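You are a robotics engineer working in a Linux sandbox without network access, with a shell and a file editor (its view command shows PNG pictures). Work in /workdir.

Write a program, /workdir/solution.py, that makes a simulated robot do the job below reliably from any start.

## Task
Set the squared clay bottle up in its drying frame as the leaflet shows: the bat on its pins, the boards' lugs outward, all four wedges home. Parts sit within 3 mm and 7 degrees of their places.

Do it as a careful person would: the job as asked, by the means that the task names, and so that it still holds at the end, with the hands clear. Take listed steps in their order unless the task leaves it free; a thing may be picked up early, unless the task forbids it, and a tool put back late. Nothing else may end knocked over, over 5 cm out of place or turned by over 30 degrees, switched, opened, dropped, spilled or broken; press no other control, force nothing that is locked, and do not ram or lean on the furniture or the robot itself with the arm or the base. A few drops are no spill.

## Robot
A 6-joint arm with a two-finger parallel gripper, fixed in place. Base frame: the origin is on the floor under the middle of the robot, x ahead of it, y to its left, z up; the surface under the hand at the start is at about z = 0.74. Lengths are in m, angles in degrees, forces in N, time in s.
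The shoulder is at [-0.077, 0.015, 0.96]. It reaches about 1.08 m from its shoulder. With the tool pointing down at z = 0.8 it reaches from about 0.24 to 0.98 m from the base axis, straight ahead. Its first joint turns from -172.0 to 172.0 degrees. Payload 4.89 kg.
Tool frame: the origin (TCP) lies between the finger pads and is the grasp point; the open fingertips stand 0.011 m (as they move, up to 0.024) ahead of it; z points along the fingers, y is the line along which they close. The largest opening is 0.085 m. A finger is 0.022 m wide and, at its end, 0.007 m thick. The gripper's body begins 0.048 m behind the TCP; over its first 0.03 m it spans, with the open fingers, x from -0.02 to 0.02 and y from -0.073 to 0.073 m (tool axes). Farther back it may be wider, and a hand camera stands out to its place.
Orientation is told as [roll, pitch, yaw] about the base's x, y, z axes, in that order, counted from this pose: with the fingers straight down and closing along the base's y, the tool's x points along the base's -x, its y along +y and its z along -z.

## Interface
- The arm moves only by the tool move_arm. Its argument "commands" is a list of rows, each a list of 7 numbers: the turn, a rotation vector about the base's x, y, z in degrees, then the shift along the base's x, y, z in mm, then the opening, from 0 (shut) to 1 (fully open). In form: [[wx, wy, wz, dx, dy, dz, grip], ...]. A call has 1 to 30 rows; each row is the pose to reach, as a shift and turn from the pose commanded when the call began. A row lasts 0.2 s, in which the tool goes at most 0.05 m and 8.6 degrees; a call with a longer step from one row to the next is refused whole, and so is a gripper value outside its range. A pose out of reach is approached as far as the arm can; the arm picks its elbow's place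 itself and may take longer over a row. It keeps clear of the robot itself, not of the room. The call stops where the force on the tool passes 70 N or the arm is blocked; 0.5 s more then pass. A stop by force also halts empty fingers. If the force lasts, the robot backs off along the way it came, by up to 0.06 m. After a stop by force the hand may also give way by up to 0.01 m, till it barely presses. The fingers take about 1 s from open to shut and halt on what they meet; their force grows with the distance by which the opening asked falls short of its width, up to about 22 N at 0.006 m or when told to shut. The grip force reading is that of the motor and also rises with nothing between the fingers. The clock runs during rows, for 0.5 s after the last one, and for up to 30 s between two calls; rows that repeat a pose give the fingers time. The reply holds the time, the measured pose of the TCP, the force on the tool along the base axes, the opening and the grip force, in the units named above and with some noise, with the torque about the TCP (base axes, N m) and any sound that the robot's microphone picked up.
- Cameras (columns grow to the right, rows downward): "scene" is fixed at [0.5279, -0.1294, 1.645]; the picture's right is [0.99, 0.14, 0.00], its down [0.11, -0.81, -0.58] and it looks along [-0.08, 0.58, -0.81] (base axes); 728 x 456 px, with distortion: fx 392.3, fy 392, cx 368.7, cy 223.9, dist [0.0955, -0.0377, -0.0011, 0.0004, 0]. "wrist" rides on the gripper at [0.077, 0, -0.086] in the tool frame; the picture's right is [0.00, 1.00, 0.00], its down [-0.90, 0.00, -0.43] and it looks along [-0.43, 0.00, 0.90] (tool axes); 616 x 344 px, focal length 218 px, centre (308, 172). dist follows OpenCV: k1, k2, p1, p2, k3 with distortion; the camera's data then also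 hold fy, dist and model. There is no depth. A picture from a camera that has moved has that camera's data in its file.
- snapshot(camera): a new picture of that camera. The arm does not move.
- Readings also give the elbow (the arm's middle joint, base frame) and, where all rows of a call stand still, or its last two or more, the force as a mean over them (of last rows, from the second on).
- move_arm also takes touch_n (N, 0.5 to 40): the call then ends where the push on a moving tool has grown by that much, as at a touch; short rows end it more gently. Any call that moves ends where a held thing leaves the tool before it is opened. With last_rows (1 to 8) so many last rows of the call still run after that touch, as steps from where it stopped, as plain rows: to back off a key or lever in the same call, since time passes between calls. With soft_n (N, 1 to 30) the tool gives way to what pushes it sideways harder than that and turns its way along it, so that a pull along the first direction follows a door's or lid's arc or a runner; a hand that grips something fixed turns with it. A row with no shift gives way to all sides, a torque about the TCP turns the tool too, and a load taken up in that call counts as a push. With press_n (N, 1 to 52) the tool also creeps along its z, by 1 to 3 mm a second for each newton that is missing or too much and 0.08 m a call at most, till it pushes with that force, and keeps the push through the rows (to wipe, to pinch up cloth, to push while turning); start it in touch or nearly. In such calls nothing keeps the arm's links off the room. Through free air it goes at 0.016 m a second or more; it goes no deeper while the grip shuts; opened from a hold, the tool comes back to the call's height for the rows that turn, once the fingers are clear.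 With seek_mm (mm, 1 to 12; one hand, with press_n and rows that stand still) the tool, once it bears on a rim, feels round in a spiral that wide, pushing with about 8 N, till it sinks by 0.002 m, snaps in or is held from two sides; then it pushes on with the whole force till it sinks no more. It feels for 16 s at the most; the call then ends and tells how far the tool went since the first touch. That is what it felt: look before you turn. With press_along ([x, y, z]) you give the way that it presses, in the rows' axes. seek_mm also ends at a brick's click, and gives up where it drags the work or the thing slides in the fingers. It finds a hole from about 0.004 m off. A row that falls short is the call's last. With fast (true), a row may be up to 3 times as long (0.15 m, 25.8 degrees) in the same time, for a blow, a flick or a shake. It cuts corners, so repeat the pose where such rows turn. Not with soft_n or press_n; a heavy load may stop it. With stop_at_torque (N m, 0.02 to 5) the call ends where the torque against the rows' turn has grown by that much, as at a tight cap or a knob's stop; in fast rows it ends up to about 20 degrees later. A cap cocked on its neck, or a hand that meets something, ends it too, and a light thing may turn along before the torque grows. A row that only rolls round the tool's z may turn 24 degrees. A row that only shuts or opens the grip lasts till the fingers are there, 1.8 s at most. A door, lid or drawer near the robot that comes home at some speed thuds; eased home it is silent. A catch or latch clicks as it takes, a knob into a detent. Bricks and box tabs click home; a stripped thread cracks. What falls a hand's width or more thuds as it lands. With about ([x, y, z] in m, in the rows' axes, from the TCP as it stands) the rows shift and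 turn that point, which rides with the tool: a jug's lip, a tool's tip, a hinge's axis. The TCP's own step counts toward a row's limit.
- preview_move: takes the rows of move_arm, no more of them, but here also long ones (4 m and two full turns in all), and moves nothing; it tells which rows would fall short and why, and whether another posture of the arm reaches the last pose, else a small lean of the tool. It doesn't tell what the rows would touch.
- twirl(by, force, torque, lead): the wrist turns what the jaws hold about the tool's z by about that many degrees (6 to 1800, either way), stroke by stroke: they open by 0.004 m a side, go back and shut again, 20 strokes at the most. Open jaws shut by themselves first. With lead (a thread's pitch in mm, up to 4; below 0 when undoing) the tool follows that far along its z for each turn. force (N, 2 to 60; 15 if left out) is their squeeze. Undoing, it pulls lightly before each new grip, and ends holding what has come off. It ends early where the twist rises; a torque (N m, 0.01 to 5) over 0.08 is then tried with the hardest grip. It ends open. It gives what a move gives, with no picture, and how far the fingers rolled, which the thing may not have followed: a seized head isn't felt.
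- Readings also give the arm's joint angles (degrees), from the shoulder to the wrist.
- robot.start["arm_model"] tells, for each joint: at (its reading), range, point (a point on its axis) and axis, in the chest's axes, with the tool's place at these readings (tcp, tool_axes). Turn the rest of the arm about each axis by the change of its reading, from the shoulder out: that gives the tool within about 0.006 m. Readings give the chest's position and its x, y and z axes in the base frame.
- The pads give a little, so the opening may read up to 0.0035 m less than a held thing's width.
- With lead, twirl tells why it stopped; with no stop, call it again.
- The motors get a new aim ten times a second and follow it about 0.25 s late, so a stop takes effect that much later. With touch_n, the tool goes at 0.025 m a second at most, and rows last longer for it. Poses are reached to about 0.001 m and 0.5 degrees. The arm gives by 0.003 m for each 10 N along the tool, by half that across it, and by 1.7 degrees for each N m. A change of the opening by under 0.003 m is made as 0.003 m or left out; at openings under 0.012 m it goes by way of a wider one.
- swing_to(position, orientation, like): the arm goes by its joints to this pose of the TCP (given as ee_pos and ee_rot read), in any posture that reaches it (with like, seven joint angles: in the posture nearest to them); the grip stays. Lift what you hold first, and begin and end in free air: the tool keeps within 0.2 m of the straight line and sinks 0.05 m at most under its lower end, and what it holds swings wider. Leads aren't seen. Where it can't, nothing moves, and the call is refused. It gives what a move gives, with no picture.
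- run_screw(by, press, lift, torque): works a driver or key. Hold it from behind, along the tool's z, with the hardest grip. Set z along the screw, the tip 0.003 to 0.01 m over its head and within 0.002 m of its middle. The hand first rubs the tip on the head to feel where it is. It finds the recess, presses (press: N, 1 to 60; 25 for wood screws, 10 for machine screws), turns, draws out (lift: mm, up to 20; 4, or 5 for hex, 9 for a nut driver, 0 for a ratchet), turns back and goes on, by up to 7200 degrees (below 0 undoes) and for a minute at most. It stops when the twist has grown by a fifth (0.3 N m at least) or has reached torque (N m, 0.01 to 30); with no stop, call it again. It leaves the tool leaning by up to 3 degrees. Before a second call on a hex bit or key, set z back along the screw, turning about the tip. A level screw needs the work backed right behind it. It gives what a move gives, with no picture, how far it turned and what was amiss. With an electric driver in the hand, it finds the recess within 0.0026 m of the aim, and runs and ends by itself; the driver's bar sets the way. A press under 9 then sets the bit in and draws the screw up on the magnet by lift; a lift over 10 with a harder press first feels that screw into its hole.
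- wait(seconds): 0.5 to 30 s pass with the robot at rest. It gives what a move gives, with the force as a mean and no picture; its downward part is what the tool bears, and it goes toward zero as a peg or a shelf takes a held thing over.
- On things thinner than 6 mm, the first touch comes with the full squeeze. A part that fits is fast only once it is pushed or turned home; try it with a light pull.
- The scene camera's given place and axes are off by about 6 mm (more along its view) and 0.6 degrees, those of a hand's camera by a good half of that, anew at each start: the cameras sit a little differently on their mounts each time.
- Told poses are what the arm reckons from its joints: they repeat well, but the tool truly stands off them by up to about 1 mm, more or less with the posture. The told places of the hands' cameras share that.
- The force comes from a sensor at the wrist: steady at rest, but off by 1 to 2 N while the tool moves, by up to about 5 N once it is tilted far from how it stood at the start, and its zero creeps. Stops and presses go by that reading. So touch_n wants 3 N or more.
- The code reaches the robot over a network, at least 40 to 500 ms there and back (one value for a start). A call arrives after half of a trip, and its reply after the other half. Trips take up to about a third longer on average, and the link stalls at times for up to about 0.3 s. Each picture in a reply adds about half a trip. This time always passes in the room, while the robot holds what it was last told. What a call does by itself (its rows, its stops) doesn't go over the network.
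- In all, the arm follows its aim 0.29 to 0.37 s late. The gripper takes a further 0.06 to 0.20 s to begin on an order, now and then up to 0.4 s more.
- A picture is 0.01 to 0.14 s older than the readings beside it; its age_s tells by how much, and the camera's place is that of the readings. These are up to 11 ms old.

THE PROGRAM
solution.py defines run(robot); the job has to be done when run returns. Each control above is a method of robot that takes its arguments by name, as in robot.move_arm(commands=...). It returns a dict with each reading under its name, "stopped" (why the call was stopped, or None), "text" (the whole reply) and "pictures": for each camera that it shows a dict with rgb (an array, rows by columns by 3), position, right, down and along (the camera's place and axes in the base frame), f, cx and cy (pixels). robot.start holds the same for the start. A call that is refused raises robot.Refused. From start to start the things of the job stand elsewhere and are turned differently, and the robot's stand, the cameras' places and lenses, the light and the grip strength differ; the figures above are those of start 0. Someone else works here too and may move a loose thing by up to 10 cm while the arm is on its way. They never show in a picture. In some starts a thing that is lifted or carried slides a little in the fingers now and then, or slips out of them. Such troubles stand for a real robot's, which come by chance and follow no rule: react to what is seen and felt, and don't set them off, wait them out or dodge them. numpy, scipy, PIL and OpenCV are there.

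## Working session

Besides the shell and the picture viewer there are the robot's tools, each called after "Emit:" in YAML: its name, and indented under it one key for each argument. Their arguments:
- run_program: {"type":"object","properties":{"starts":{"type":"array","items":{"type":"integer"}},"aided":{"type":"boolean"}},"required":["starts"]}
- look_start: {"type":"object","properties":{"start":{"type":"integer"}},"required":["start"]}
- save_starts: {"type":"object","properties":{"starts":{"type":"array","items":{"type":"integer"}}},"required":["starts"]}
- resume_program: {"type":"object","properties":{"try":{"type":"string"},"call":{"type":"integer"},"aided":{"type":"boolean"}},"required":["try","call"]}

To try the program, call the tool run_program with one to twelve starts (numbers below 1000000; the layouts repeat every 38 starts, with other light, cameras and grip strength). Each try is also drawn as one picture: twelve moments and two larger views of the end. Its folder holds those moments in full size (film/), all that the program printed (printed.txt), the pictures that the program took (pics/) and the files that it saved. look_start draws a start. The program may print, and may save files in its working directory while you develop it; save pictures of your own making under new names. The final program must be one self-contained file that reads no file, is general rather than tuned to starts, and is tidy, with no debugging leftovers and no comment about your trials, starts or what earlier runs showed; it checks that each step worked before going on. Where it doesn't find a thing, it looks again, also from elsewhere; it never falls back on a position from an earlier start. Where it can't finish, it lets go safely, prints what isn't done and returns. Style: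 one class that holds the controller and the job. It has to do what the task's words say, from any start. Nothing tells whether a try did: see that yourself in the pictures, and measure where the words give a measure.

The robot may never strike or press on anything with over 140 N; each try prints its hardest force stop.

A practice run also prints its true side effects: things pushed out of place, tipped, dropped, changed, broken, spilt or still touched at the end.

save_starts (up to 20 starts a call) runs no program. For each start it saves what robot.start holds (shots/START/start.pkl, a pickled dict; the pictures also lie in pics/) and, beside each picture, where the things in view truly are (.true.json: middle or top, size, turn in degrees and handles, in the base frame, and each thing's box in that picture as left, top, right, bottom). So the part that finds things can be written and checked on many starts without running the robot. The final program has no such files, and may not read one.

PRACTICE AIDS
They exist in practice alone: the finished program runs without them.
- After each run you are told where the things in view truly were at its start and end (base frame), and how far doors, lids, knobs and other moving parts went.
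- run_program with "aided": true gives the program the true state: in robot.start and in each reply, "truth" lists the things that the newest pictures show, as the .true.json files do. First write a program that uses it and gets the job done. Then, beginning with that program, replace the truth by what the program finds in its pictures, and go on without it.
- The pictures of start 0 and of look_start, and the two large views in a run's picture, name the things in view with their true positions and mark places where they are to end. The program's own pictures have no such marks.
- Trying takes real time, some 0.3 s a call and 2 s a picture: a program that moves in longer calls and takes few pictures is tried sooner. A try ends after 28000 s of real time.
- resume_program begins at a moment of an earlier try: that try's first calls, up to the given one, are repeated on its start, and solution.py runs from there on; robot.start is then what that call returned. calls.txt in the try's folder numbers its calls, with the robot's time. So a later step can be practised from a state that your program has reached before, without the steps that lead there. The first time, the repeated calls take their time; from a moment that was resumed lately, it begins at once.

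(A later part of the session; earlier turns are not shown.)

```bash
cd /workdir && cat src/b_camera.py src/c_fit.py
```

```text
# ---------------------------------------------------------------- pictures

MOUNT = shift(77, 0, -86) @ turn(y=-25.5) @ turn(z=90)


def make_picture(data, tool, opening, mount):
    rgb = np.asarray(data["rgb"])
    picture = Record(rgb=rgb, f=data["f"], centre=np.array([data["cx"] - 0.5, data["cy"] - 0.5]),
                     tool=tool, opening=opening, slopes=None)
    picture.tones = tones(picture)
    set_mount(picture, mount)
    return picture


def set_mount(picture, mount):
    """Puts the camera on the hand, and blanks what the fingers hide from it."""
    picture.camera = picture.tool @ mount
    hidden = np.ones(picture.rgb.shape[:2], np.uint8)
    hidden[3:-3, 3:-3] = 0
    for corners in finger_boxes(picture.opening) + [box(-20, 20, -40, 40, -60, -48)]:
        corners = np.clip(corners, [-14, -99, -65], [14, 99, 99])
        pixels, _ = project(picture, placed(picture.tool, corners))
        cv2.fillConvexPoly(hidden, cv2.convexHull(pixels.round().astype(np.int32)), 1)
    picture.usable = 1 - cv2.dilate(hidden, np.ones((7, 7), np.uint8))


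def project(picture, points):
    local = (points - picture.camera[:3, 3]) @ picture.camera[:3, :3]
    depth = np.maximum(local[..., 2], 1.0)
    return local[..., :2] / depth[..., None] * picture.f + picture.centre, depth


def on_level(picture, pixels, z):
    """Where the rays through these pixels meet the height z."""
    rays = np.concatenate([(pixels - picture.centre) / picture.f, np.ones_like(pixels[..., :1])], -1)
    rays = rays @ picture.camera[:3, :3].T
    return picture.camera[:3, 3] + rays * (z - picture.camera[2, 3]) / np.minimum(rays[..., 2:], -1e-6)


def sample(image, pixels, method=cv2.INTER_LINEAR):
    grid = pixels.reshape(-1, pixels.shape[-2], 2).astype(np.float32)
    return cv2.remap(image, grid, None, method).reshape(pixels.shape[:-1] + image.shape[2:])


def viewpoint(target, distance, azimuth, slant=0.0):
    """The tool pose whose camera sees the target clear of the fingers, looking slant away from straight down."""
    sight = turn(z=azimuth) @ turn(y=-slant)
    pose = sight @ turn(y=12) @ DOWN
    pose[:3, 3] = target + distance * sight[:3, 2] - pose[:3, :3] @ MOUNT[:3, 3]
    return pose


def level_grid(centre, reach, step):
    """Points of a level square; its rows go along y."""
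    steps = np.arange(-reach, reach + step / 2, step)
    x, y = np.meshgrid(centre[0] + steps, centre[1] + steps)
    return np.dstack([x, y, np.full(x.shape, centre[2])]).astype(np.float32)


def from_above(picture, image, grid, slant=60.0):
    """An image of this picture, redrawn on a level grid, and where it is valid."""
    pixels, _ = project(picture, grid)
    rays = grid - picture.camera[:3, 3]
    steep = np.hypot(rays[..., 0], rays[..., 1]) < -rays[..., 2] * np.tan(np.radians(slant))
    return sample(image, pixels), steep & (sample(picture.usable, pixels, cv2.INTER_NEAREST) > 0)


def blur(image, sigma):
    return cv2.GaussianBlur(image, (0, 0), sigma)


def grain_matches(pictures, table, step=1.6):
    """Spots of the table's grain, as pixels in two pictures each."""
    centre = np.mean([picture.camera[:3, 3] for picture in pictures], 0)
    grid = level_grid([centre[0], centre[1], table], 680, step)
    layers = []
    for picture in pictures:
        grey, valid = from_above(picture, np.log(picture.rgb[..., 1:].mean(2, dtype=np.float32) + 8), grid, 52)
        grain = blur(grey, 1.0) - blur(grey, 4.0)
        strong = cv2.dilate((np.abs(grain) > 0.2).astype(np.uint8), np.ones((9, 9), np.uint8)) > 0
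        grain /= np.sqrt(blur(grain ** 2, 6.0) + 1e-4)
        valid = cv2.erode((valid & ~strong).astype(np.uint8), np.ones((19, 19), np.uint8))
        layers.append((np.clip(128 + 45 * grain, 0, 255).astype(np.uint8), valid))
    matches = []
    for i, (grain, valid) in enumerate(layers):
        spots = cv2.goodFeaturesToTrack(grain, 250, 0.05, 10, mask=valid, blockSize=13)
        for j in range(i + 1, len(layers) if spots is not None else 0):
            here = spots[layers[j][1][spots[:, 0, 1].astype(int), spots[:, 0, 0].astype(int)] > 0]
            if len(here) < 8:
                continue
            there, found, error = cv2.calcOpticalFlowPyrLK(grain, layers[j][0], here, None, maxLevel=1)
            good = (found[:, 0] > 0) & (error[:, 0] < 22)
            ends = [grid[0, 0] + np.pad(step * cells[good, 0], ((0, 0), (0, 1))) for cells in (here, there)]
            one, other = pictures[i], pictures[j]
            matches.append((one, project(one, ends[0])[0], other, project(other, ends[1])[0]))
    return matches


def calibrate(pictures):
    """How the camera truly sits on the hand: the way in which the table's grain overlaps between pictures."""
    def mount_for(state):
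        return shift(*state[3:6]) @ MOUNT @ turn(*state[:3])

    def misfit(state):
        mount = mount_for(state)
        for picture in pictures:
            picture.camera = picture.tool @ mount
        gaps = [(on_level(one, here, TABLE + state[6]) - on_level(other, there, TABLE + state[6]))[:, :2].ravel()
                for one, here, other, there in matches]
        return np.concatenate(gaps + [state * [0.2, 0.2, 0.2, 0.02, 0.02, 0.02, 0.2]])

    state = np.zeros(7)
    for scale in (1.5, 0.5, 0.4):
        matches = grain_matches(pictures, TABLE + state[6])
        state = least_squares(misfit, state, loss="cauchy", f_scale=scale).x
        for picture in pictures:
            set_mount(picture, mount_for(state))
    return mount_for(state)


def told_camera(data):
    axes = Rotation.from_matrix(np.stack([data["right"], data["down"], data["along"]], 1)).as_matrix()
    return frame(axes, 1000 * np.asarray(data["position"]))


def tool_from_camera(camera, offset):
    """The camera's told pose is finer than the tool's, but it is off by a fixed turn and shift."""
    return frame(turn(*offset[:3])[:3, :3] @ camera[:3, :3], camera[:3, 3] + offset[3:]) @ inv(MOUNT)


# ---------------------------------------------------------------- fitting shapes to pictures

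def middle(thing):
    return placed(thing.pose, thing.shape.middle[None])[0]


def blocked(shape, points, eye):
    """Which points the shape hides from the eye, all in the shape's frame."""
    near = shape.planes[:, :3] @ points.T + shape.planes[:, 3:]
    far = shape.planes[:, :3] @ eye[:, None] + shape.planes[:, 3:]
    crossing = near / np.where(near == far, 1e-9, near - far)
    enter = np.maximum.reduceat(np.where(near > 0, np.where(far > 0, 2.0, crossing), 0.0), shape.first)
    leave = np.minimum.reduceat(np.where(far > 0, crossing, 1.0), shape.first)
    return (enter < leave).any(0)


def outline(thing, picture, others=(), spacing=1.6):
    """The points on a thing's edges that this picture should show, with their pixels and normals there."""
    shape, eye = thing.shape, picture.camera[:3, 3]
    own_eye = placed(inv(thing.pose), eye[None])[0]
    sight = own_eye - shape.points
    one, other = (sight * shape.one).sum(1) > 0, (sight * shape.other).sum(1) > 0
    index = np.flatnonzero(np.where(shape.sharp, one | other, one != other))
    scale = picture.f / norm(own_eye - shape.middle)
    index = index[:int(len(index) * min(1.0, shape.pitch * scale / spacing))]
    points = placed(thing.pose, shape.points[index])
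    pixels, depth = project(picture, points)
    along = project(picture, points + shape.along[index] @ thing.pose[:3, :3].T)[0] - pixels
    cell = np.clip(pixels.round().astype(int), 0, np.array(picture.usable.shape[::-1]) - 1)
    long_enough = norm(along, axis=1) * depth > (0.12 + 0.06 * (index % 4)) * picture.f
    keep = (picture.usable[cell[:, 1], cell[:, 0]] > 0) & long_enough & (points[:, 2] > TABLE - 6)
    if keep.any():
        keep[keep] = ~blocked(shape, shape.lifted[index[keep]], own_eye)
    ray = unit(middle(thing) - eye)
    for rival in others:
        if rival is not thing and keep.any() and \
                norm(np.cross(middle(rival) - eye, ray)) < rival.shape.radius + shape.radius:
            back = inv(rival.pose)
            starts = points[keep] + unit(eye - points[keep])
            keep[keep] = ~blocked(rival.shape, placed(back, starts), placed(back, eye[None])[0])
    return Record(picture=picture, index=index[keep], pixels=pixels[keep],
                  normals=unit(along[keep])[:, ::-1] * [1, -1])


def slopes(picture):
    """The picture's layers of colour gradients, each with the steepness from which on one counts as an edge."""
    if picture.slopes is None:
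        rgb = blur(picture.rgb.astype(np.float32), 0.7)
        dx, dy = (cv2.Sobel(rgb, -1, k, 1 - k, scale=1 / 8) for k in (1, 0))
        light = blur(rgb.mean(2), 4.0) + 25
        grain = np.median((np.sqrt((dx ** 2 + dy ** 2).sum(2)) / light)[picture.usable > 0])
        picture.slopes = [Record(dx=dx, dy=dy, edge=light * (0.012 + 1.8 * grain))]
    return picture.slopes


def overlaid(pictures):
    """The last picture, with only those edges that most of them share: of a held thing, not of what passes behind."""
    return Record(**{**vars(pictures[-1]), "slopes": [layer for picture in pictures for layer in slopes(picture)]})


def snap_to_edges(seen, reach):
    """For each outline point: how far along its normal the likeliest edge lies, and how much like an edge that is."""
    steps = np.arange(-reach - 0.5, reach + 0.6, 0.5)
    normal = seen.normals[:, None, :].astype(np.float32)
    spots = seen.pixels[:, None] + steps[:, None] * normal
    profiles = []
    for layer in slopes(seen.picture):
        dx, dy = sample(layer.dx, spots), sample(layer.dy, spots)
        across = norm(dx * normal[..., :1] + dy * normal[..., 1:], axis=2)
        askew = norm(dx * normal[..., 1:] - dy * normal[..., :1], axis=2)
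        profiles.append([across, np.maximum(across - askew, 0)] / sample(layer.edge, seen.pixels[None])[0, :, None])
    across, strength = np.sort(profiles, 0)[(len(profiles) - 1) // 2]
    before, peak, after = across[:, :-2], across[:, 1:-1], across[:, 2:]
    merit = (strength ** 2 / (1 + strength ** 2))[:, 1:-1] * ((peak > before) & (peak >= after))
    best = (np.arange(len(merit)), (merit * np.exp(-0.5 * (steps[1:-1] / reach) ** 2)).argmax(1))
    nudge = 0.25 * (before[best] - after[best]) / np.minimum(before[best] - 2 * peak[best] + after[best], -1e-6)
    return steps[1:-1][best[1]] + np.clip(nudge, -0.25, 0.25), merit[best]


def edge_offsets(thing, picture, others):
    """For each of a thing's edge points, the offset of a clear edge: inf if there is none, nan if out of sight."""
    offsets = np.full(len(thing.shape.points), np.nan)
    for seen in outlines(thing, [picture], others):
        offset, merit = snap_to_edges(seen, 1.5)
        offsets[seen.index] = np.where(merit > 0.3, offset, np.inf)
    return offsets


def outlines(thing, pictures, others, spacing=1.6):
    return [seen for seen in (outline(thing, picture, others, spacing) for picture in pictures) if len(seen.index) > 3]


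def agreement(thing, pictures, others=()):
    """The share of the expected edge points that are there, and their number."""
    merits = [merit * np.exp(-0.5 * (offset / 0.7) ** 2)
              for offset, merit in (snap_to_edges(seen, 1.5) for seen in outlines(thing, pictures, others))]
    merits = np.concatenate(merits) if merits else np.zeros(0)
    return merits.sum() / (len(merits) + 5), len(merits)


def nudged(pose, pivot, state):
    """A pose, turned and shifted by six numbers along the pivot's axes."""
    return pivot @ shift(*state[3:]) @ turn(*state[:3]) @ inv(pivot) @ pose


def fit(thing, pictures, others, spread, pivot=None, reaches=(5, 3, 2, 1.5)):
    """Moves a thing onto its edges. spread tells how far it may turn and shift along the pivot's axes."""
    pivot = shift(*middle(thing)) if pivot is None else pivot
    start, state = thing.pose, np.zeros(6)
    prior = np.diag(np.asarray(spread, float) ** -2.0)
    for reach in reaches:
        rows, offsets, merits = [], [], []
        for seen in outlines(thing, pictures, others):
            offset, merit = snap_to_edges(seen, reach)
            picture, points = seen.picture, placed(thing.pose, thing.shape.points[seen.index])
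            slant = (seen.normals * (seen.pixels - picture.centre)).sum(1, keepdims=True)
            pull = np.hstack([picture.f * seen.normals, -slant]) / project(picture, points)[1][:, None]
            pull = pull @ picture.camera[:3, :3].T @ pivot[:3, :3]
            lever = placed(inv(pivot), points) - state[3:]
            rows.append(np.hstack([np.radians(np.cross(lever, pull)), pull]))
            offsets.append(offset)
            merits.append(merit)
        if not rows:
            break
        rows, offsets, merits = np.concatenate(rows), np.concatenate(offsets), np.concatenate(merits)
        step = np.zeros(6)
        for scale in (reach, reach / 2, reach / 3, reach / 4):
            weights = merits / (1 + ((offsets - rows @ step) / scale) ** 2)
            step = np.linalg.solve(rows.T @ (rows * weights[:, None]) + prior,
                                   rows.T @ (offsets * weights) - prior @ state)
        state += step
        thing.pose = nudged(start, pivot, state)
    return agreement(thing, pictures, others)[0]
```

```bash
cd /workdir && cat src/d_find.py
```

```text
# ---------------------------------------------------------------- finding things

def tones(picture):
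    """Brightness, redness and blueness of each pixel, as logarithms."""
    red, green, blue = np.log(blur(picture.rgb.astype(np.float32), 0.8) + 8).transpose(2, 0, 1)
    return np.dstack([(red + green + blue) / 3, red - green, blue - red])


def tint(thing, pictures):
    """A thing's median tones, less those of the table around it."""
    found = []
    around = middle(thing) * [1, 1, 0] + np.concatenate([ring(r, TABLE) for r in (60, 100, 140, 180)])
    for picture in pictures:
        both = []
        for points in (placed(thing.pose, thing.shape.inner), around):
            pixels = project(picture, points)[0][None]
            usable = sample(picture.usable, pixels, cv2.INTER_NEAREST)[0] > 0
            both.append(sample(picture.tones, pixels)[0, usable])
        if min(map(len, both)) > 10:
            found.append(np.median(both[0], 0) - np.median(both[1], 0))
    return np.median(found, 0) if found else np.zeros(3)


def edge_directions(pictures, grid):
    """Where the pictures agree on edges at the grid's height: a complex number of twice the normal's angle."""
    total, count = 0.0, 0.7
    for picture in pictures:
        image, valid = from_above(picture, picture.tones * np.float32([1.0, 2.0, 1.0]), grid, 56)
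        dx, dy = (cv2.Sobel(image, -1, k, 1 - k, scale=1 / 8) for k in (1, 0))
        doubled = (dx * dx - dy * dy).sum(2) + 2j * (dx * dy).sum(2)
        valid = cv2.erode(valid.astype(np.uint8), np.ones((3, 3), np.uint8))
        total, count = total + valid * doubled / (np.abs(doubled) + 0.07 ** 2), count + valid
    field = (total / count).astype(np.complex64)
    field = np.dstack([field.real, field.imag])
    return blur(field, 0.7) - blur(field, 5.0)


def guesses(shape, rest, levels, period, fields, count):
    """Poses at which the shape's level edges, turned about the vertical, match the edge directions best."""
    step, size = fields.step, int(shape.radius / fields.step) + 3
    overhead = Record(camera=shift(z=5000) @ turn(x=180), f=4200.0, centre=np.array([200.0, 200.0]),
                      usable=np.ones((400, 400), np.uint8))
    seen = outline(Record(shape=shape, pose=rest), overhead)
    points, normals = placed(rest, shape.points[seen.index]), seen.normals * [1, -1]
    layers = [(fields.at(z), np.abs(points[:, 2] - z) < 7) for z in levels]
    yaws = np.linspace(0, period, max(1, int(np.radians(period) * shape.radius / 5)), endpoint=False)
    best, best_yaw = np.full(fields.grid.shape[:2], -1.0, np.float32), np.zeros(fields.grid.shape[:2])
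    for yaw in yaws:
        score = 0.0
        for field, use in layers:
            spin = np.exp(1j * np.radians(yaw))
            spots = (points[use, :2] @ [1, 1j]) * spin / step + size * (1 + 1j)
            kernel = np.zeros((2 * size + 1, 2 * size + 1), complex)
            np.add.at(kernel, (spots.imag.round().astype(int), spots.real.round().astype(int)),
                      (normals[use] @ [1, 1j] * spin) ** 2 / sum(use.sum() for _, use in layers))
            score += cv2.filter2D(field[..., 0], -1, kernel.real) + cv2.filter2D(field[..., 1], -1, kernel.imag)
        best_yaw[score > best] = yaw
        best = np.maximum(best, score)
    peaks = np.argwhere(best == cv2.dilate(best, np.ones((9, 9), np.uint8)))
    peaks = peaks[np.argsort(-best[tuple(peaks.T)])[:count]]
    return [shift(*fields.grid[row, col, :2]) @ turn(z=best_yaw[row, col]) @ rest for row, col in peaks]


def edge_fields(pictures, centre, reach, step=3.0):
    """Edge directions over a square of the table, worked out for each height when it is first asked for."""
    grid = level_grid([centre[0], centre[1], 0.0], reach, step)

    @lru_cache(None)
    def at(z):
        return edge_directions(pictures, grid + np.float32(z * UP))
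    return Record(grid=grid, step=step, at=at)


# Spreads of fits: how far a thing may turn about x, y and z, and shift along them.
LEVEL, BEDDED = (0.2, 0.2, 10, 10, 10, 3), (0.02, 0.02, 10, 10, 10, 0.15)
FREE, STANDING = (15, 15, 15, 10, 10, 10), (4, 2, 10, 10, 10, 6)
DOUBTFUL = 0.45
BOARD_MIDDLE = shift(z=BOARD_HEIGHT / 2)
BOARD_FLAT = turn(x=-90) @ inv(BOARD_MIDDLE)
BOARD_FLIPS = [BOARD_MIDDLE @ flip @ inv(BOARD_MIDDLE) for flip in (turn(), turn(y=180), turn(z=180), turn(x=180))]


def rest(pose, levels, period, least, tints, spread=LEVEL, variants=(turn(),), usual=True):
    """A way of resting: the pose over the origin, the heights of its top edges, the turn after which it looks
    the same, the agreement and range of tints that it must show, and the changes from which fits begin."""
    return Record(pose=pose, levels=levels, period=period, least=least, tints=np.array(tints), spread=spread,
                  variants=variants, usual=usual)


def leaning_board(roll, pitch):
    """A board with one edge or corner on the table."""
    pose = turn(x=pitch) @ turn(y=roll) @ BOARD_FLAT
    heights = placed(pose, BOARD.points)[:, 2]
    levels = range(746, round(TABLE + np.ptp(heights)) + 7, 13)
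    return rest(shift(z=TABLE - heights.min()) @ pose, levels, 360, 0.42, WOOD, FREE, BOARD_FLIPS[::2], False)


# Ranges of brightness, redness and blueness, against the table's.
WOOD, PALE = [(-0.7, -0.15, -0.25), (0.9, 0.12, 0.35)], [(0.15, -0.22, -0.2), (1.0, 0.06, 0.4)]
GREY, BROWN = [(-1.2, -0.4, 0.08), (0.5, -0.02, 0.9)], [(-1.3, 0.08, -0.9), (-0.05, 0.42, 0.0)]
RED = [(-1.4, 0.35, -2.0), (0.3, 1.4, -0.3)]
BOARD_LEANS = [BOARD_MIDDLE @ shift(y=-rise) @ turn(x=pitch) @ inv(BOARD_MIDDLE)
               for rise, pitch in ((0, 5), (0, -5), (10, 0), (18, 16), (18, -16), (26, 0))]
BOARD_STANDS = [shift(x=x) @ flip for x in (0, 11, -11) for flip in BOARD_FLIPS[::2]]
WEDGE_FLIP = shift(y=6.3) @ turn(z=180) @ shift(y=-6.3)
WEDGE_LIES = [turn(x=90), shift(z=12.6) @ turn(x=-90), shift(z=14) @ turn(y=90), shift(z=14) @ turn(y=-90),
              shift(z=HEAD_HEIGHT) @ turn(x=180)]
TILTS = [turn()] + [turn(*polar(14, azimuth, 0.0)) for azimuth in range(0, 360, 60)]

WHEEL.rests = [rest(shift(z=785), [785], 1, 0.35, GREY)]
BAT.rests = [rest(shift(z=797), [797, 779], 180, 0.38, WOOD)]
BAT.rests += [rest(shift(z=z), [z, z - SLOT_DEPTH], 180, 0.38, WOOD, FREE, TILTS, False) for z in (770, 790, 815)]
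BOTTLE.rests = [rest(shift(z=TABLE + z), [888 + z], 1, 0.3, GREY, LEVEL, [turn(z=yaw) for yaw in (0, 30, 60)], z == 0)
                for z in (0, 57, 72)]
BOTTLE.rests.append(rest(shift(0, 75, TABLE + 28) @ turn(x=90), [770], 360, 0.3, GREY, FREE, usual=False))
COLLAR.rests = [rest(shift(z=TABLE), [756], 90, 0.33, BROWN)]
COLLAR.rests += [rest(shift(z=z), [z + COLLAR_HEIGHT], 90, 0.33, BROWN, FREE, TILTS, False)
                 for z in (755, 780, 890, 912)]
RACK.rests = [rest(shift(z=TABLE), [766], 180, 0.45, WOOD, variants=[shift(y=y) for y in (0, 52, -52)])]
BOARD.rests = [rest(shift(z=z - 3) @ BOARD_FLAT, [z], 180, 0.42, PALE, FREE, BOARD_LEANS, z < 780)
               for z in (753, 772, 795, 818)]
BOARD.rests += [rest(shift(z=z), [z + 115], 180, 0.3, WOOD, STANDING, BOARD_STANDS, z < 780) for z in (743, 796)]
BOARD.rests += [leaning_board(roll, pitch) for roll, pitch in (
    (90, 0), (90, 10), (33, 0), (62, 0), (0, 32), (0, 56), (35, 18), (-35, 18))]
WEDGE.rests = [rest(shift(0, -6.3, z), [z + HEAD_HEIGHT], 180, 0.25, RED, variants=[shift(y=y) for y in (0, 13, -13)],
                    usual=z < 800) for z in (784, 904)]
WEDGE.rests += [rest(shift(z=z) @ WEDGE_LIES[lie], [z + top], 360, 0.3, RED, FREE, (turn(), WEDGE_FLIP), False)
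                for z in (TABLE, 787, 810, 905) for lie, top in ((0, 10), (2, 25), (4, 20))]

# The exact poses in which things rest level; the first few of them are those to put a thing down in.
BOARD.beds = [shift(z=TABLE + 4.73) @ turn(x=-84.4), shift(z=TABLE + 5) @ turn(x=90)] + [
    shift(z=TABLE + z) @ end for z in (0, RACK_FLOOR) for end in BOARD_FLIPS[:2]]
BAT.beds = [shift(z=z) for z in (767, 797, 812)]
BOTTLE.beds = [shift(z=TABLE), shift(z=TABLE + 28) @ turn(x=90)]
COLLAR.beds = RACK.beds = [shift(z=TABLE)]
WEDGE.beds = [shift(z=z) @ lie for z in (TABLE, 784) for lie in WEDGE_LIES] + [shift(z=784)]
BOARD.put_downs, WEDGE.put_downs = BOARD.beds[:3], WEDGE.beds[:4]
BAT.put_downs, BOTTLE.put_downs, COLLAR.put_downs = BAT.beds[:1], BOTTLE.beds[:1], COLLAR.beds
# The turns after which things look nearly the same.
BAT.flips = BOTTLE.flips = COLLAR.flips = RACK.flips = [turn()]
BOARD.flips, WEDGE.flips = BOARD_FLIPS, [turn(), WEDGE_FLIP]


def nearest_pictures(pictures, point, count=7):
    """The nearest pictures that have this point in view."""
    def shows(picture):
        return sample(picture.usable, project(picture, point[None])[0][None], cv2.INTER_NEAREST)[0, 0]
    return sorted(filter(shows, pictures), key=lambda picture: norm(picture.camera[:3, 3] - point))[:count]


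def best_fit(shape, poses, pictures, others, spread, pivot=None):
    """The best of the fits that begin at these poses."""
    trials = [Record(shape=shape, pose=pose) for pose in poses]
    best = trials[0] if len(trials) == 1 else max(
        trials, key=lambda trial: fit(trial, pictures, others, spread, pivot, reaches=(6, 3.5, 2)))
    best.score = fit(best, pictures, others, spread, pivot)
    return best


def coincide(thing, other, share=0.2):
    """Whether two things take up the same room."""
    return (depth_in(other.shape, placed(inv(other.pose) @ thing.pose, thing.shape.inner)) < 1).mean() > share


def tinted(thing, way, pictures, slack=0.0):
    tone = tint(thing, pictures)
    return ((way.tints[0] - slack < tone) & (tone < way.tints[1] + slack)).all()


def plausible(thing, way, pictures):
    return thing.score > way.least and lowest(thing) > TABLE - 9 and tinted(thing, way, pictures)


def lowest(thing):
    return placed(thing.pose, thing.shape.points)[:, 2].min()


def bedded(thing, bed):
    """The nearest pose to a thing's that differs from bed only by a level shift and a turn about the vertical."""
    spin = thing.pose[:3, :3] @ bed[:3, :3].T
    pose = turn(z=bearing((spin[0, 0] + spin[1, 1], spin[1, 0] - spin[0, 1]))) @ bed
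    return shift(*(middle(thing) - placed(pose, thing.shape.middle[None])[0])[:2]) @ pose


def evidence(thing, pictures, others):
    """Edge points that are there count for a pose, those that are missing against it."""
    found = (snap_to_edges(seen, 1.5) for seen in outlines(thing, pictures, others))
    return sum((np.sqrt(merit) * np.exp(-0.5 * offset ** 2) - 0.28).sum() for offset, merit in found)


def settle(thing, pictures, others, trust=0.0):
    """Decides which way round a roughly fitted thing is, and whether it rests level or leans on something.
    The present way round begins with a lead of trust."""
    others = [other for other in others if other is not thing]
    best = []
    for flip in thing.shape.flips:
        free = Record(shape=thing.shape, pose=thing.pose @ flip, level=False)
        fit(free, pictures, others, FREE, reaches=(2.5, 1.5))
        propped = gaps(placed(free.pose, free.shape.points), others).min() < 4
        sunk = max(0.0, TABLE - 3 - lowest(free))
        free.merit = evidence(free, pictures, others) * (0.85 if propped else 0.4) - 10 * sunk
        trials = [free]
        for bed in thing.shape.beds:
            trial = Record(shape=thing.shape, pose=bedded(free, bed), level=True)
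            if apart(trial.pose, free.pose)[0] < 14 and norm(middle(trial) - middle(free)) < 9:
                fit(trial, pictures, others, BEDDED, reaches=(4, 2.5, 1.5, 1.5))
                trial.merit = evidence(trial, pictures, others)
                trials.append(trial)
        best.append(max(trials, key=lambda trial: trial.merit))
    best[0].merit += trust
    best.sort(key=lambda trial: -trial.merit)
    thing.pose, thing.level = best[0].pose, best[0].level
    thing.lead = best[0].merit - best[1].merit if best[1:] else np.inf
    thing.score = agreement(thing, pictures, others)[0]


def orient_wheel(wheel, pictures, others):
    def pins_at(yaw):
        return Record(shape=PINS, pose=wheel.pose @ turn(z=yaw))
    pins = max(map(pins_at, range(0, 180, 2)), key=lambda trial: agreement(trial, pictures, others)[0])
    fit(pins, pictures, others, (0.01, 0.01, 3, 0.1, 0.1, 0.1), reaches=(2, 1.5, 1.5))
    wheel.pose = pins.pose


def orient_stand(stand, pictures, others):
    """Turns the stand as these pictures show it, if they show it better than any before."""
    poses = [stand.pose @ turn(z=yaw) for yaw in range(0, 90, 10)]
    trial = best_fit(STAND, poses, pictures, others, (0.1, 0.1, 5, 2, 2, 0.2))
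    merit = evidence(trial, pictures, others)
    if merit > stand.merit:
        stand.pose, stand.merit = trial.pose, merit


def candidates(shape, way, known, pictures, fields):
    """Fits of a shape in one way of resting, from the best guess on, where the colour is right and nothing known is."""
    for pose in guesses(shape, way.pose, way.levels, way.period, fields, 40):
        starts = [Record(shape=shape, pose=pose @ variant) for variant in way.variants]
        near = nearest_pictures(pictures, middle(starts[0]))
        if any(tinted(start, way, near, 0.06) and not any(coincide(start, other, 0.6) for other in known)
               for start in starts):
            yield best_fit(shape, [start.pose for start in starts], near, known, way.spread), way, near


def shake(thing, pictures, others):
    """Improves a poor fit by fitting anew from poses scattered round it."""
    random = np.random.default_rng(0)
    for flip in islice(cycle(thing.shape.flips), 70):
        scatter = random.normal(0, (9, 9, 4, 4, 4, 5))
        trial = Record(shape=thing.shape, pose=nudged(thing.pose @ flip, shift(*middle(thing)), scatter))
        trial.score = fit(trial, pictures, others, FREE, reaches=(6, 3.5, 2, 1.5))
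        if trial.score > thing.score and not any(coincide(trial, other) for other in others):
            vars(thing).update(vars(trial))


def find(shape, count, known, pictures, fields, unusual=False):
    """Up to count things of this shape that the pictures show besides the known ones."""
    fits = [candidate for way in shape.rests if way.usual or unusual
            for candidate in islice(candidates(shape, way, known, pictures, fields), 2 * count + 2 * way.usual)]
    hopeful = sorted(((thing, near) for thing, way, near in fits if tinted(thing, way, near)
                      and not any(coincide(thing, other) for other in known)), key=lambda pair: -pair[0].score)
    if unusual and shape is not RACK and sum(thing.score > DOUBTFUL for thing, near in hopeful) < count:
        for thing, near in hopeful[:8]:
            shake(thing, near, known)
    found = []
    while len(found) < count:
        fitting = [thing for thing, way, near in fits
                   if plausible(thing, way, near) and not any(coincide(thing, other) for other in known + found)]
        if not fitting:
            break
        found.append(max(fitting, key=lambda thing: thing.score))
        for thing, way, near in fits:
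            if 0 < norm(middle(thing) - middle(found[-1])) < 2 * shape.radius:
                thing.score = fit(thing, near, known + found, way.spread, reaches=(3, 2, 1.5))
    return found


def rack_of(wedges, pictures, others):
    """The rack that these wedges stand in."""
    poses = [wedges[0].pose @ flip @ shift(0, y, -WEDGE_RACK_HEIGHT) for flip in WEDGE.flips for y in WEDGE_SLOTS]
    spots = np.array([middle(wedge) for wedge in wedges])
    reaches = np.array([np.abs(placed(inv(pose), spots)[:, 1]).max() for pose in poses])
    poses = [pose for pose, reach in zip(poses, reaches) if reach < max(90, reaches.min() + 1)]
    return best_fit(WEDGE_RACK, poses, nearest_pictures(pictures, spots.mean(0)), others, (0.1, 0.1, 4, 2, 0.3, 0.5))


def off_slot(pose, rack):
    """How far the blade of a wedge at this pose is from the nearest slot of its rack."""
    return min(norm((inv(rack.pose) @ pose @ shift(y=3.15))[:2, 3] - (0, y + 3.15)) for y in WEDGE_SLOTS)


def map_room(pictures, things, centre, step=6.0):
    """Distances to the edge of the bare table, and to whatever else may stand tall: leaflet, pots, walls."""
    grid = level_grid([centre[0], centre[1], TABLE], 800, step)
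    layers, weights = [], []
    for picture in pictures:
        bare = np.ones_like(picture.usable)
        for thing in things:
            pixels, depth = project(picture, placed(thing.pose, np.concatenate(thing.shape.solids)))
            if depth.min() > 30:
                cv2.fillConvexPoly(bare, cv2.convexHull(pixels.round().astype(np.int32)), 0)
        tone, valid = from_above(picture, blur(picture.tones, 2.0), grid, 62)
        valid &= from_above(picture, cv2.erode(bare, np.ones((11, 11), np.uint8)), grid)[0] > 0
        layers.append(tone)
        weights.append(valid * unit(picture.camera[:3, 3] - grid)[..., 2] ** 6)
    layers, weights = np.array(layers), np.array(weights)
    close = norm(grid[..., :2] - centre[:2], axis=2) < 300
    usual = np.median(layers[(weights > 0) & close], 0)
    odd = (norm((layers - usual) * [0.0, 2.0, 1.0], axis=3) > 0.36) | (layers[..., 0] - usual[0] > 0.4)
    wood = ((weights * ~odd).sum(0) > 0.5 * weights.sum(0)).astype(np.uint8)
    for thing in things:
        spots = (placed(thing.pose, np.concatenate(thing.shape.solids))[:, :2] - grid[0, 0, :2]) / step
        footprint = cv2.convexHull(spots.round().astype(np.int32))
        cv2.fillConvexPoly(wood, footprint, 1)
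        cv2.polylines(wood, [footprint], True, 1, 7)
    wood = cv2.morphologyEx(wood, cv2.MORPH_OPEN, np.ones((5, 5), np.uint8))
    wood = cv2.morphologyEx(wood, cv2.MORPH_CLOSE, np.ones((7, 7), np.uint8))
    table = np.zeros_like(wood)
    cv2.drawContours(table, [max(cv2.findContours(wood, cv2.RETR_EXTERNAL, cv2.CHAIN_APPROX_SIMPLE)[0],
                                 key=cv2.contourArea)], 0, 1, -1)
    table = cv2.morphologyEx(table, cv2.MORPH_OPEN, cv2.getStructuringElement(cv2.MORPH_ELLIPSE, (25, 25))) > 0
    in_front = grid[..., :2] @ unit(centre[:2]) < norm(centre[:2]) - 60

    def signed(mask):
        within, without = (cv2.distanceTransform(side.astype(np.uint8), cv2.DIST_L2, 5) for side in (mask, ~mask))
        return step * np.where(mask, within - 0.5, 0.5 - without)
    return Record(corner=grid[0, 0, :2], step=step, inside=signed(table), clear=signed(table | in_front))


def look_up(room, layer, points):
    cells = np.clip(((points[..., :2] - room.corner) / room.step).round().astype(int), 0, len(layer) - 1)
    return layer[cells[..., 1], cells[..., 0]]
```

```bash
cd /workdir && sed -n 1,345p src/f_job.py
```

```text
# ---------------------------------------------------------------- the job

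def step(name, shape, anchor, pose, turns, way, side=0):
    """A step of the leaflet: a thing of this shape is to sit at pose in its anchor, on one of the anchor's sides."""
    outer = turn(z=90 * side)
    return Record(name=name, shape=shape, anchor=anchor, poses=[outer @ pose @ turn(z=angle) for angle in turns],
                  way=placed(outer, np.array(way, float)))


def board_step(side):
    seat = shift(0, SLOT_RADIUS, -SLOT_DEPTH)
    return step(f"board {side + 1}", BOARD, BAT, seat, [0], [(0, 18, 42), (0, 0.3, 22.5)], side)


def wedge_step(side):
    seat = shift(0, 39.1, COLLAR_HEIGHT)
    return step(f"wedge {side + 1}", WEDGE, COLLAR, seat, [0], [(0, 8, 62), (0, 1.8, 38)], side)


SQUARE = (0, 90, 180, 270)
STEPS = [step("bat", BAT, WHEEL, shift(z=BAT_HEIGHT), (0, 180), [(0, 0, 40), (0, 0, 19)]),
         board_step(0), board_step(1),
         step("bottle", BOTTLE, BAT, shift(-0.3, 0.3), SQUARE, [(30, -30, 18), (3, -3, 6), (0, 0, 3.5)]),
         board_step(2), board_step(3),
         step("collar", COLLAR, BAT, shift(z=LUG_TOP - SLOT_DEPTH), SQUARE, [(0, 0, 95), (0, 0, 29)]),
         *map(wedge_step, range(4))]
COUNTS = [(WHEEL, 1), (BAT, 1), (BOTTLE, 1), (COLLAR, 1), (RACK, 1), (BOARD, 4), (WEDGE, 4)]
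# Views over the table: azimuth from the wheel's, distance from the base, the camera's heading and its slant.
SURVEY = [(28, 720, -90, 0), (20, 840, 0, 24), (16, 560, 0, 0), (-2, 700, 90, 0), (-12, 840, 0, 24),
          (-22, 700, -90, 0), (-28, 500, 0, 0), (-36, 820, 0, 24), (-44, 680, 90, 0)]
# Changes to a view that the arm can't take, the least first: of distance, slant and heading.
STAND_INS = sorted(product((0, 60, 130, -40), (0, -12, 12, -22), (0, 18, -18, 38, -38, 65, -65)),
                   key=lambda change: norm(np.divide(change, (40, 10, 25))))
TRAVEL_HEIGHT = 1000.0
# Shifts along and across a slot that are tried where a thing doesn't go in.
HOPS = [(0, 0), (0, 2), (0, -2), (2, 0), (-2, 0), (0, 4.5), (0, -4.5), (4, 0), (-4, 0), (0, 7), (0, -7)]
# Spreads of fits: of a thing in the fingers, and of one on the frame.
IN_HAND, SLID = (1.5, 0.15, 1.5, 0.15, 0.2, 0.2), (1.5, 3, 1.5, 0.4, 0.2, 3)
SEATED, STILL = (0.1, 0.1, 0.5, 0.5, 0.5, 0.15), (0.01, 0.01, 0.1, 0.2, 0.2, 0.02)
PARTS, RACKS = ("bat", "board", "bottle", "collar", "wedge"), ("board rack", "wedge rack")
LIGHT = ("board", "wedge")
MOST_MOVES, MOST_MISHAPS = 80, 8


def among(thing, things):
    return any(thing is other for other in things)


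class Job:
    """Controls the arm and does the job. InterruptedError is a mishap that another attempt may get over."""

    def __init__(self, robot):
        self.robot = robot
        self.things, self.room = [], None
        self.mount, self.camera_offsets = MOUNT, []
        self.held, self.grip, self.last_seen = None, None, None
        self.opening, self.tries = FULLY_OPEN, 0
        self.read(robot.start)

    # ------------------------------------------------------------ moving

    def read(self, reply):
        axes = Rotation.from_euler("xyz", reply["ee_rot"], degrees=True).as_matrix() @ DOWN[:3, :3]
        self.tool = frame(axes, 1000 * np.asarray(reply["ee_pos"]))
        self.width = 1000 * reply["grip_width"]
        self.force = np.asarray(reply.get("mean force", reply["force"]))
        if self.held:
            self.held.pose = self.tool @ self.grip.hold

    def send(self, poses, **options):
        """Runs through the poses, one row each. False if the arm stopped early or fell short."""
        size = 30 if options else 20
        for first in range(0, len(poses), size):
            rows = poses[first:first + size]
            commands = [np.hstack([*difference(self.tool, pose), self.opening / FULLY_OPEN]).tolist() for pose in rows]
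            try:
                reply = self.robot.move_arm(commands=commands, **options)
            except self.robot.Refused as refusal:
                raise InterruptedError("a move was refused") from refusal
            self.read(reply)
            if self.held and self.width < self.grip.width - 4:
                lost, self.held = self.held, None
                self.lose(lost, middle(lost))
                raise InterruptedError(f"the {lost.shape.name} slipped out of the fingers")
            if reply["stopped"] or apart(self.tool, rows[-1])[1] > 12:
                return False
        return True

    def follow(self, poses):
        """Moves through free air."""
        rows, last = [], self.tool
        for pose, following in zip(poses, poses[1:] + [None]):
            if following is None or (np.array(apart(last, following)) > (7.5, 30)).any():
                rows += line(last, pose, 30)
                last = pose
        if not self.send(rows + rows[-1:]):
            self.send(line(self.tool, raised(self.tool, self.tool[2, 3] + 40), 10))
            raise InterruptedError("the arm was stopped on its way")

    def feel(self, poses, force=4.0, pace=1.5):
        """Creeps through the poses. False if it touched something before the last."""
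        return self.send(polyline([self.tool, *poses], pace, 1.0), touch_n=force)

    def set_opening(self, opening):
        self.opening = float(np.clip(opening, 0, FULLY_OPEN))
        self.send([self.tool] * 3)

    def weigh(self):
        self.send([self.tool] * 6)
        return -self.force[2]

    def measure(self, tools):
        load = skin_of(self.held.shape, self.grip.hold) if self.held else None
        return leeway(tools, self.grip.width if self.held else self.opening, self.obstacles(), self.room, load)

    def way_to(self, tool):
        far = apart(self.tool, tool)[1] > 130
        return route(self.tool, tool, self.measure, 18.0, TRAVEL_HEIGHT if far and not self.held else 0.0)

    def go(self, tool):
        path = self.way_to(tool)
        if path is None:
            raise InterruptedError("there is no free way")
        self.follow(path)

    # ------------------------------------------------------------ looking

    def all(self, shape):
        return [thing for thing in self.things if thing.shape is shape]

    def others(self, thing):
        return [other for other in self.things if other is not thing]

    def obstacles(self):
        return self.others(self.held)

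    def snap(self):
        data = self.robot.snapshot(camera="wrist")["pictures"]["wrist"]
        camera = told_camera(data)
        self.camera_offsets.append(np.concatenate(difference(camera, self.tool @ MOUNT)))
        tool = tool_from_camera(camera, np.mean(self.camera_offsets[:13], 0))
        picture = make_picture(data, tool, self.width, self.mount)
        picture.told = camera
        return picture

    def look(self, target, distance, headings, slant):
        """Pictures of a spot from about these headings, which count from the way out from the base."""
        pictures = []
        for heading in headings:
            views = [viewpoint(target, distance + back, bearing(target) + heading + aside, slant + flatter)
                     for back, flatter, aside in STAND_INS]
            found = self.measure(views)
            paths = (self.way_to(views[index]) for index in np.flatnonzero((found.gap > 30) & (found.slack > 2))[:8])
            path = next(filter(None, paths), None)
            if path:
                self.follow(path)
                pictures.append(self.snap())
        return pictures

    def close_look(self, thing):
        return self.look(middle(thing), 200 + thing.shape.radius, (-55, 55), 28)

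    def spot_wheel(self):
        """Roughly where the wheel is: the bluest disc of its size."""
        azimuth = bearing(self.robot.start["ee_pos"])
        self.follow([raised(self.tool, 1110.0)])
        self.follow(arc(self.tool, viewpoint(polar(660, azimuth), 620, azimuth, 14)))
        picture = self.snap()
        grid = level_grid(polar(660, azimuth, 785), 700, 4.0)
        blueness, valid = from_above(picture, picture.tones[..., 2].copy(), grid, 70)
        blueness = np.where(valid, np.minimum(blueness - np.median(blueness[valid]), 0.6), 0).astype(np.float32)
        radii = 4 * np.hypot(*np.mgrid[-32:33, -32:33])
        disc, rim = radii < 95, (radii > 101) & (radii < 125)
        match = cv2.filter2D(blueness, -1, disc / disc.sum() - rim / rim.sum())
        match[np.abs(norm(grid[..., :2], axis=2) - 690) > 210] = 0
        return grid.reshape(-1, 3)[match.argmax()].astype(float)

    def sweep(self, wheel, variation):
        """Pictures of the whole work area. Each variation stands a little elsewhere."""
        azimuth = bearing(wheel) + (0, 7, -7)[variation % 3]
        views = [(polar(radius + (0, 60, -60)[variation % 3], azimuth + aside), 430, azimuth + aside + heading, slant)
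                 for aside, radius, heading, slant in SURVEY]
        views += [(wheel, 300, azimuth + heading, slant) for heading, slant in ((-90, 20), (0, 29), (90, 20))]
        pictures = []
        for target, height, heading, slant in views:
            view = viewpoint(target, height / np.cos(np.radians(slant)), heading, slant)
            path = self.way_to(view) if self.room else arc(self.tool, view)
            if path and posture(path).slack.min() > 0:
                self.follow(path)
                pictures.append(self.snap())
        return pictures

    def missing(self):
        return [(shape, count - len(self.all(shape))) for shape, count in COUNTS if len(self.all(shape)) < count]

    def is_double(self, trial, thing=None):
        """Whether a fit has ended on another known thing of its kind."""
        return any(coincide(trial, other, 0.6) for other in self.all(trial.shape) if other is not thing)

    def add_missing(self, pictures, centre, reach, unusual):
        fields = edge_fields(pictures, centre, reach)
        for shape, count in self.missing():
            found = find(shape, count, self.things, pictures, fields, unusual)
            for thing in found:
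                refine = orient_wheel if shape is WHEEL else settle
                refine(thing, nearest_pictures(pictures, middle(thing)), self.things + found)
            self.things += [thing for thing in found if not self.is_double(thing)]
        self.add_supports(pictures)

    def add_supports(self, pictures):
        """The bat's stand and the wedges' rack, which are known by what they bear."""
        for bat in self.all(BAT):
            if abs(bat.pose[2, 3] - STAND_TOP - BAT_HEIGHT) < 3:
                self.things = [thing for thing in self.things if thing.shape is not STAND]
                self.things.append(Record(shape=STAND, pose=shift(*bat.pose[:2, 3], TABLE), merit=0.0))
        for stand in self.all(STAND):
            orient_stand(stand, nearest_pictures(pictures, middle(stand), 3), self.others(stand))
        racked = [wedge for wedge in self.all(WEDGE)
                  if wedge.level and wedge.pose[2, 2] > 0.9 and not self.on_wheel(wedge)]
        if racked and not any(off_slot(racked[-1].pose, rack) < 17 for rack in self.all(WEDGE_RACK)):
            self.things = [thing for thing in self.things if thing.shape is not WEDGE_RACK]
            self.things.append(rack_of(racked[::-1], pictures, self.things))
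        for wedge, rack in product(racked, self.all(WEDGE_RACK)):
            wedge.pose = min((wedge.pose @ flip for flip in WEDGE.flips), key=lambda pose: off_slot(pose, rack))

    def survey(self):
        """Calibrates the camera, finds the parts and maps the table."""
        spot = self.spot_wheel()
        pictures = []
        for variation in range(3):
            pictures += self.sweep(spot, variation)
            if variation == 0:
                for picture in pictures:
                    picture.tool = tool_from_camera(picture.told, np.mean(self.camera_offsets, 0))
                    set_mount(picture, MOUNT)
                self.mount = calibrate(pictures)
            self.add_missing(pictures, polar(700, bearing(spot) - 8), 640, variation > 0)
            if not self.missing():
                self.room = map_room(pictures, self.things, middle(self.all(WHEEL)[0]))
                return
        raise RuntimeError(f"I can't find every {self.missing()[0][0].name}")

    def lose(self, thing, spot):
        self.things = self.others(thing)
        self.last_seen = np.array([spot[0], spot[1], TABLE + 30])

    def hunts(self):
        """Pictures, with the square they cover: round where a thing was last seen, further off, everywhere."""
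        spot, wheel = self.last_seen, middle(self.all(WHEEL)[0])
        yield self.look(spot, 370, (-75, 0, 75), 22), spot, 190
        yield self.look(spot, 520, (-110, -35, 35, 110), 22), spot, 380
        for variation in range(2):
            yield self.sweep(wheel, variation), polar(700, bearing(wheel) - 8), 640

    def search(self):
        """Looks for lost things. A doubtful find has to bear a closer look."""
        for pictures, centre, reach in self.hunts():
            known = list(self.things)
            if pictures:
                self.add_missing(pictures, centre, reach, True)
            for thing in [thing for thing in self.things if thing.shape.name in PARTS and not among(thing, known)]:
                if thing.score < DOUBTFUL or not thing.level:
                    if not self.refit(thing, self.close_look(thing)):
                        self.things = self.others(thing)
            if not self.missing():
                return
        raise RuntimeError(f"I can't find every {self.missing()[0][0].name}")

    def refit(self, thing, pictures):
        """Fits a resting thing anew; False if the pictures don't show it there."""
        way = min(thing.shape.rests, key=lambda way: norm(np.abs(way.pose[2, :3]) - np.abs(thing.pose[2, :3])))
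        others = self.others(thing)
        variants = [turn(), *way.variants] if thing.shape is BOARD and not thing.level else [turn()]
        trial = best_fit(thing.shape, [thing.pose @ variant for variant in variants], pictures, others,
                         way.spread if thing.level else FREE)
        if thing.shape is BOARD and trial.score < DOUBTFUL:
            shake(trial, pictures, others)
        kept = thing.level and apart(trial.pose, thing.pose)[0] < 20
        settle(trial, pictures, others, min(thing.lead, 25.0) * kept)
        faint = trial.score < 0.6 * min(thing.score, 0.55)
        if faint or not plausible(trial, way, pictures) or self.is_double(trial, thing):
            return False
        vars(thing).update(vars(trial))
        return True

    def notice_moves(self, pictures):
        """Drops from the map what these pictures should show clearly, but don't."""
        for thing in self.things:
            close = [picture for picture in pictures if norm(picture.camera[:3, 3] - middle(thing)) < 450]
            if thing.shape.name in PARTS + RACKS and not self.on_wheel(thing):
                share, count = agreement(thing, close, self.things)
                if share < 0.13 and count > 120:
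                    self.lose(thing, middle(thing))
        if self.missing():
            raise InterruptedError(f"a {self.missing()[0][0].name} is not where it was")

    def inspect(self, thing):
        """Looks at a thing from near by, and from all round if it is not clear which way round it lies."""
        pictures = self.close_look(thing)
        there = self.refit(thing, pictures)
        if there and thing.lead < 18 and (thing.shape is BOARD or thing.pose[2, 2] < 0.9):
            pictures += self.look(middle(thing), 110 + thing.shape.radius, (120, 0, -120), 32)
            there = self.refit(thing, pictures)
        if not there:
            self.lose(thing, middle(thing))
        self.notice_moves(pictures)
        self.add_supports(pictures)
        return pictures

    # ------------------------------------------------------------ taking and placing

    def back_off(self):
        self.follow(line(self.tool, self.tool @ shift(z=-HOVER), 10))

    def has_moved(self, thing, picture):
        trial = Record(shape=thing.shape, pose=thing.pose)
        others = self.others(thing)
        fit(trial, [picture], others, SEATED, reaches=(3, 1.5))
        share, count = agreement(trial, [picture], others)
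        return share < 0.4 * thing.score and count > 20

    def take(self, plan, pictures):
        """Grips and lifts a thing. A grasp that fails is thought less of from then on."""
        thing, grasp = plan.thing, plan.grasp
        grasp.cost += 1.5
        self.set_opening(grasp.opening)
        self.go(thing.pose @ grasp.tool @ shift(z=-HOVER))
        picture = self.snap()
        if self.has_moved(thing, picture):
            raise InterruptedError(f"the {thing.shape.name} has been moved")
        fit(thing, pictures + [picture], self.things, BEDDED if thing.level else FREE, reaches=(2, 1.5))
        target = thing.pose @ grasp.tool
        if not self.feel([target @ shift(z=-25), target], pace=2.5):
            if apart(self.tool, target)[1] > 3:
                self.back_off()
                raise InterruptedError("the fingers met something on their way in")
            self.follow([self.tool @ shift(z=-1.5)])
        if self.has_moved(thing, self.snap()):
            self.back_off()
            raise InterruptedError(f"the {thing.shape.name} has been moved")
        empty = self.weigh()
        self.set_opening(grasp.width - 9)
        if abs(self.width - grasp.width) > 3.5:
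```

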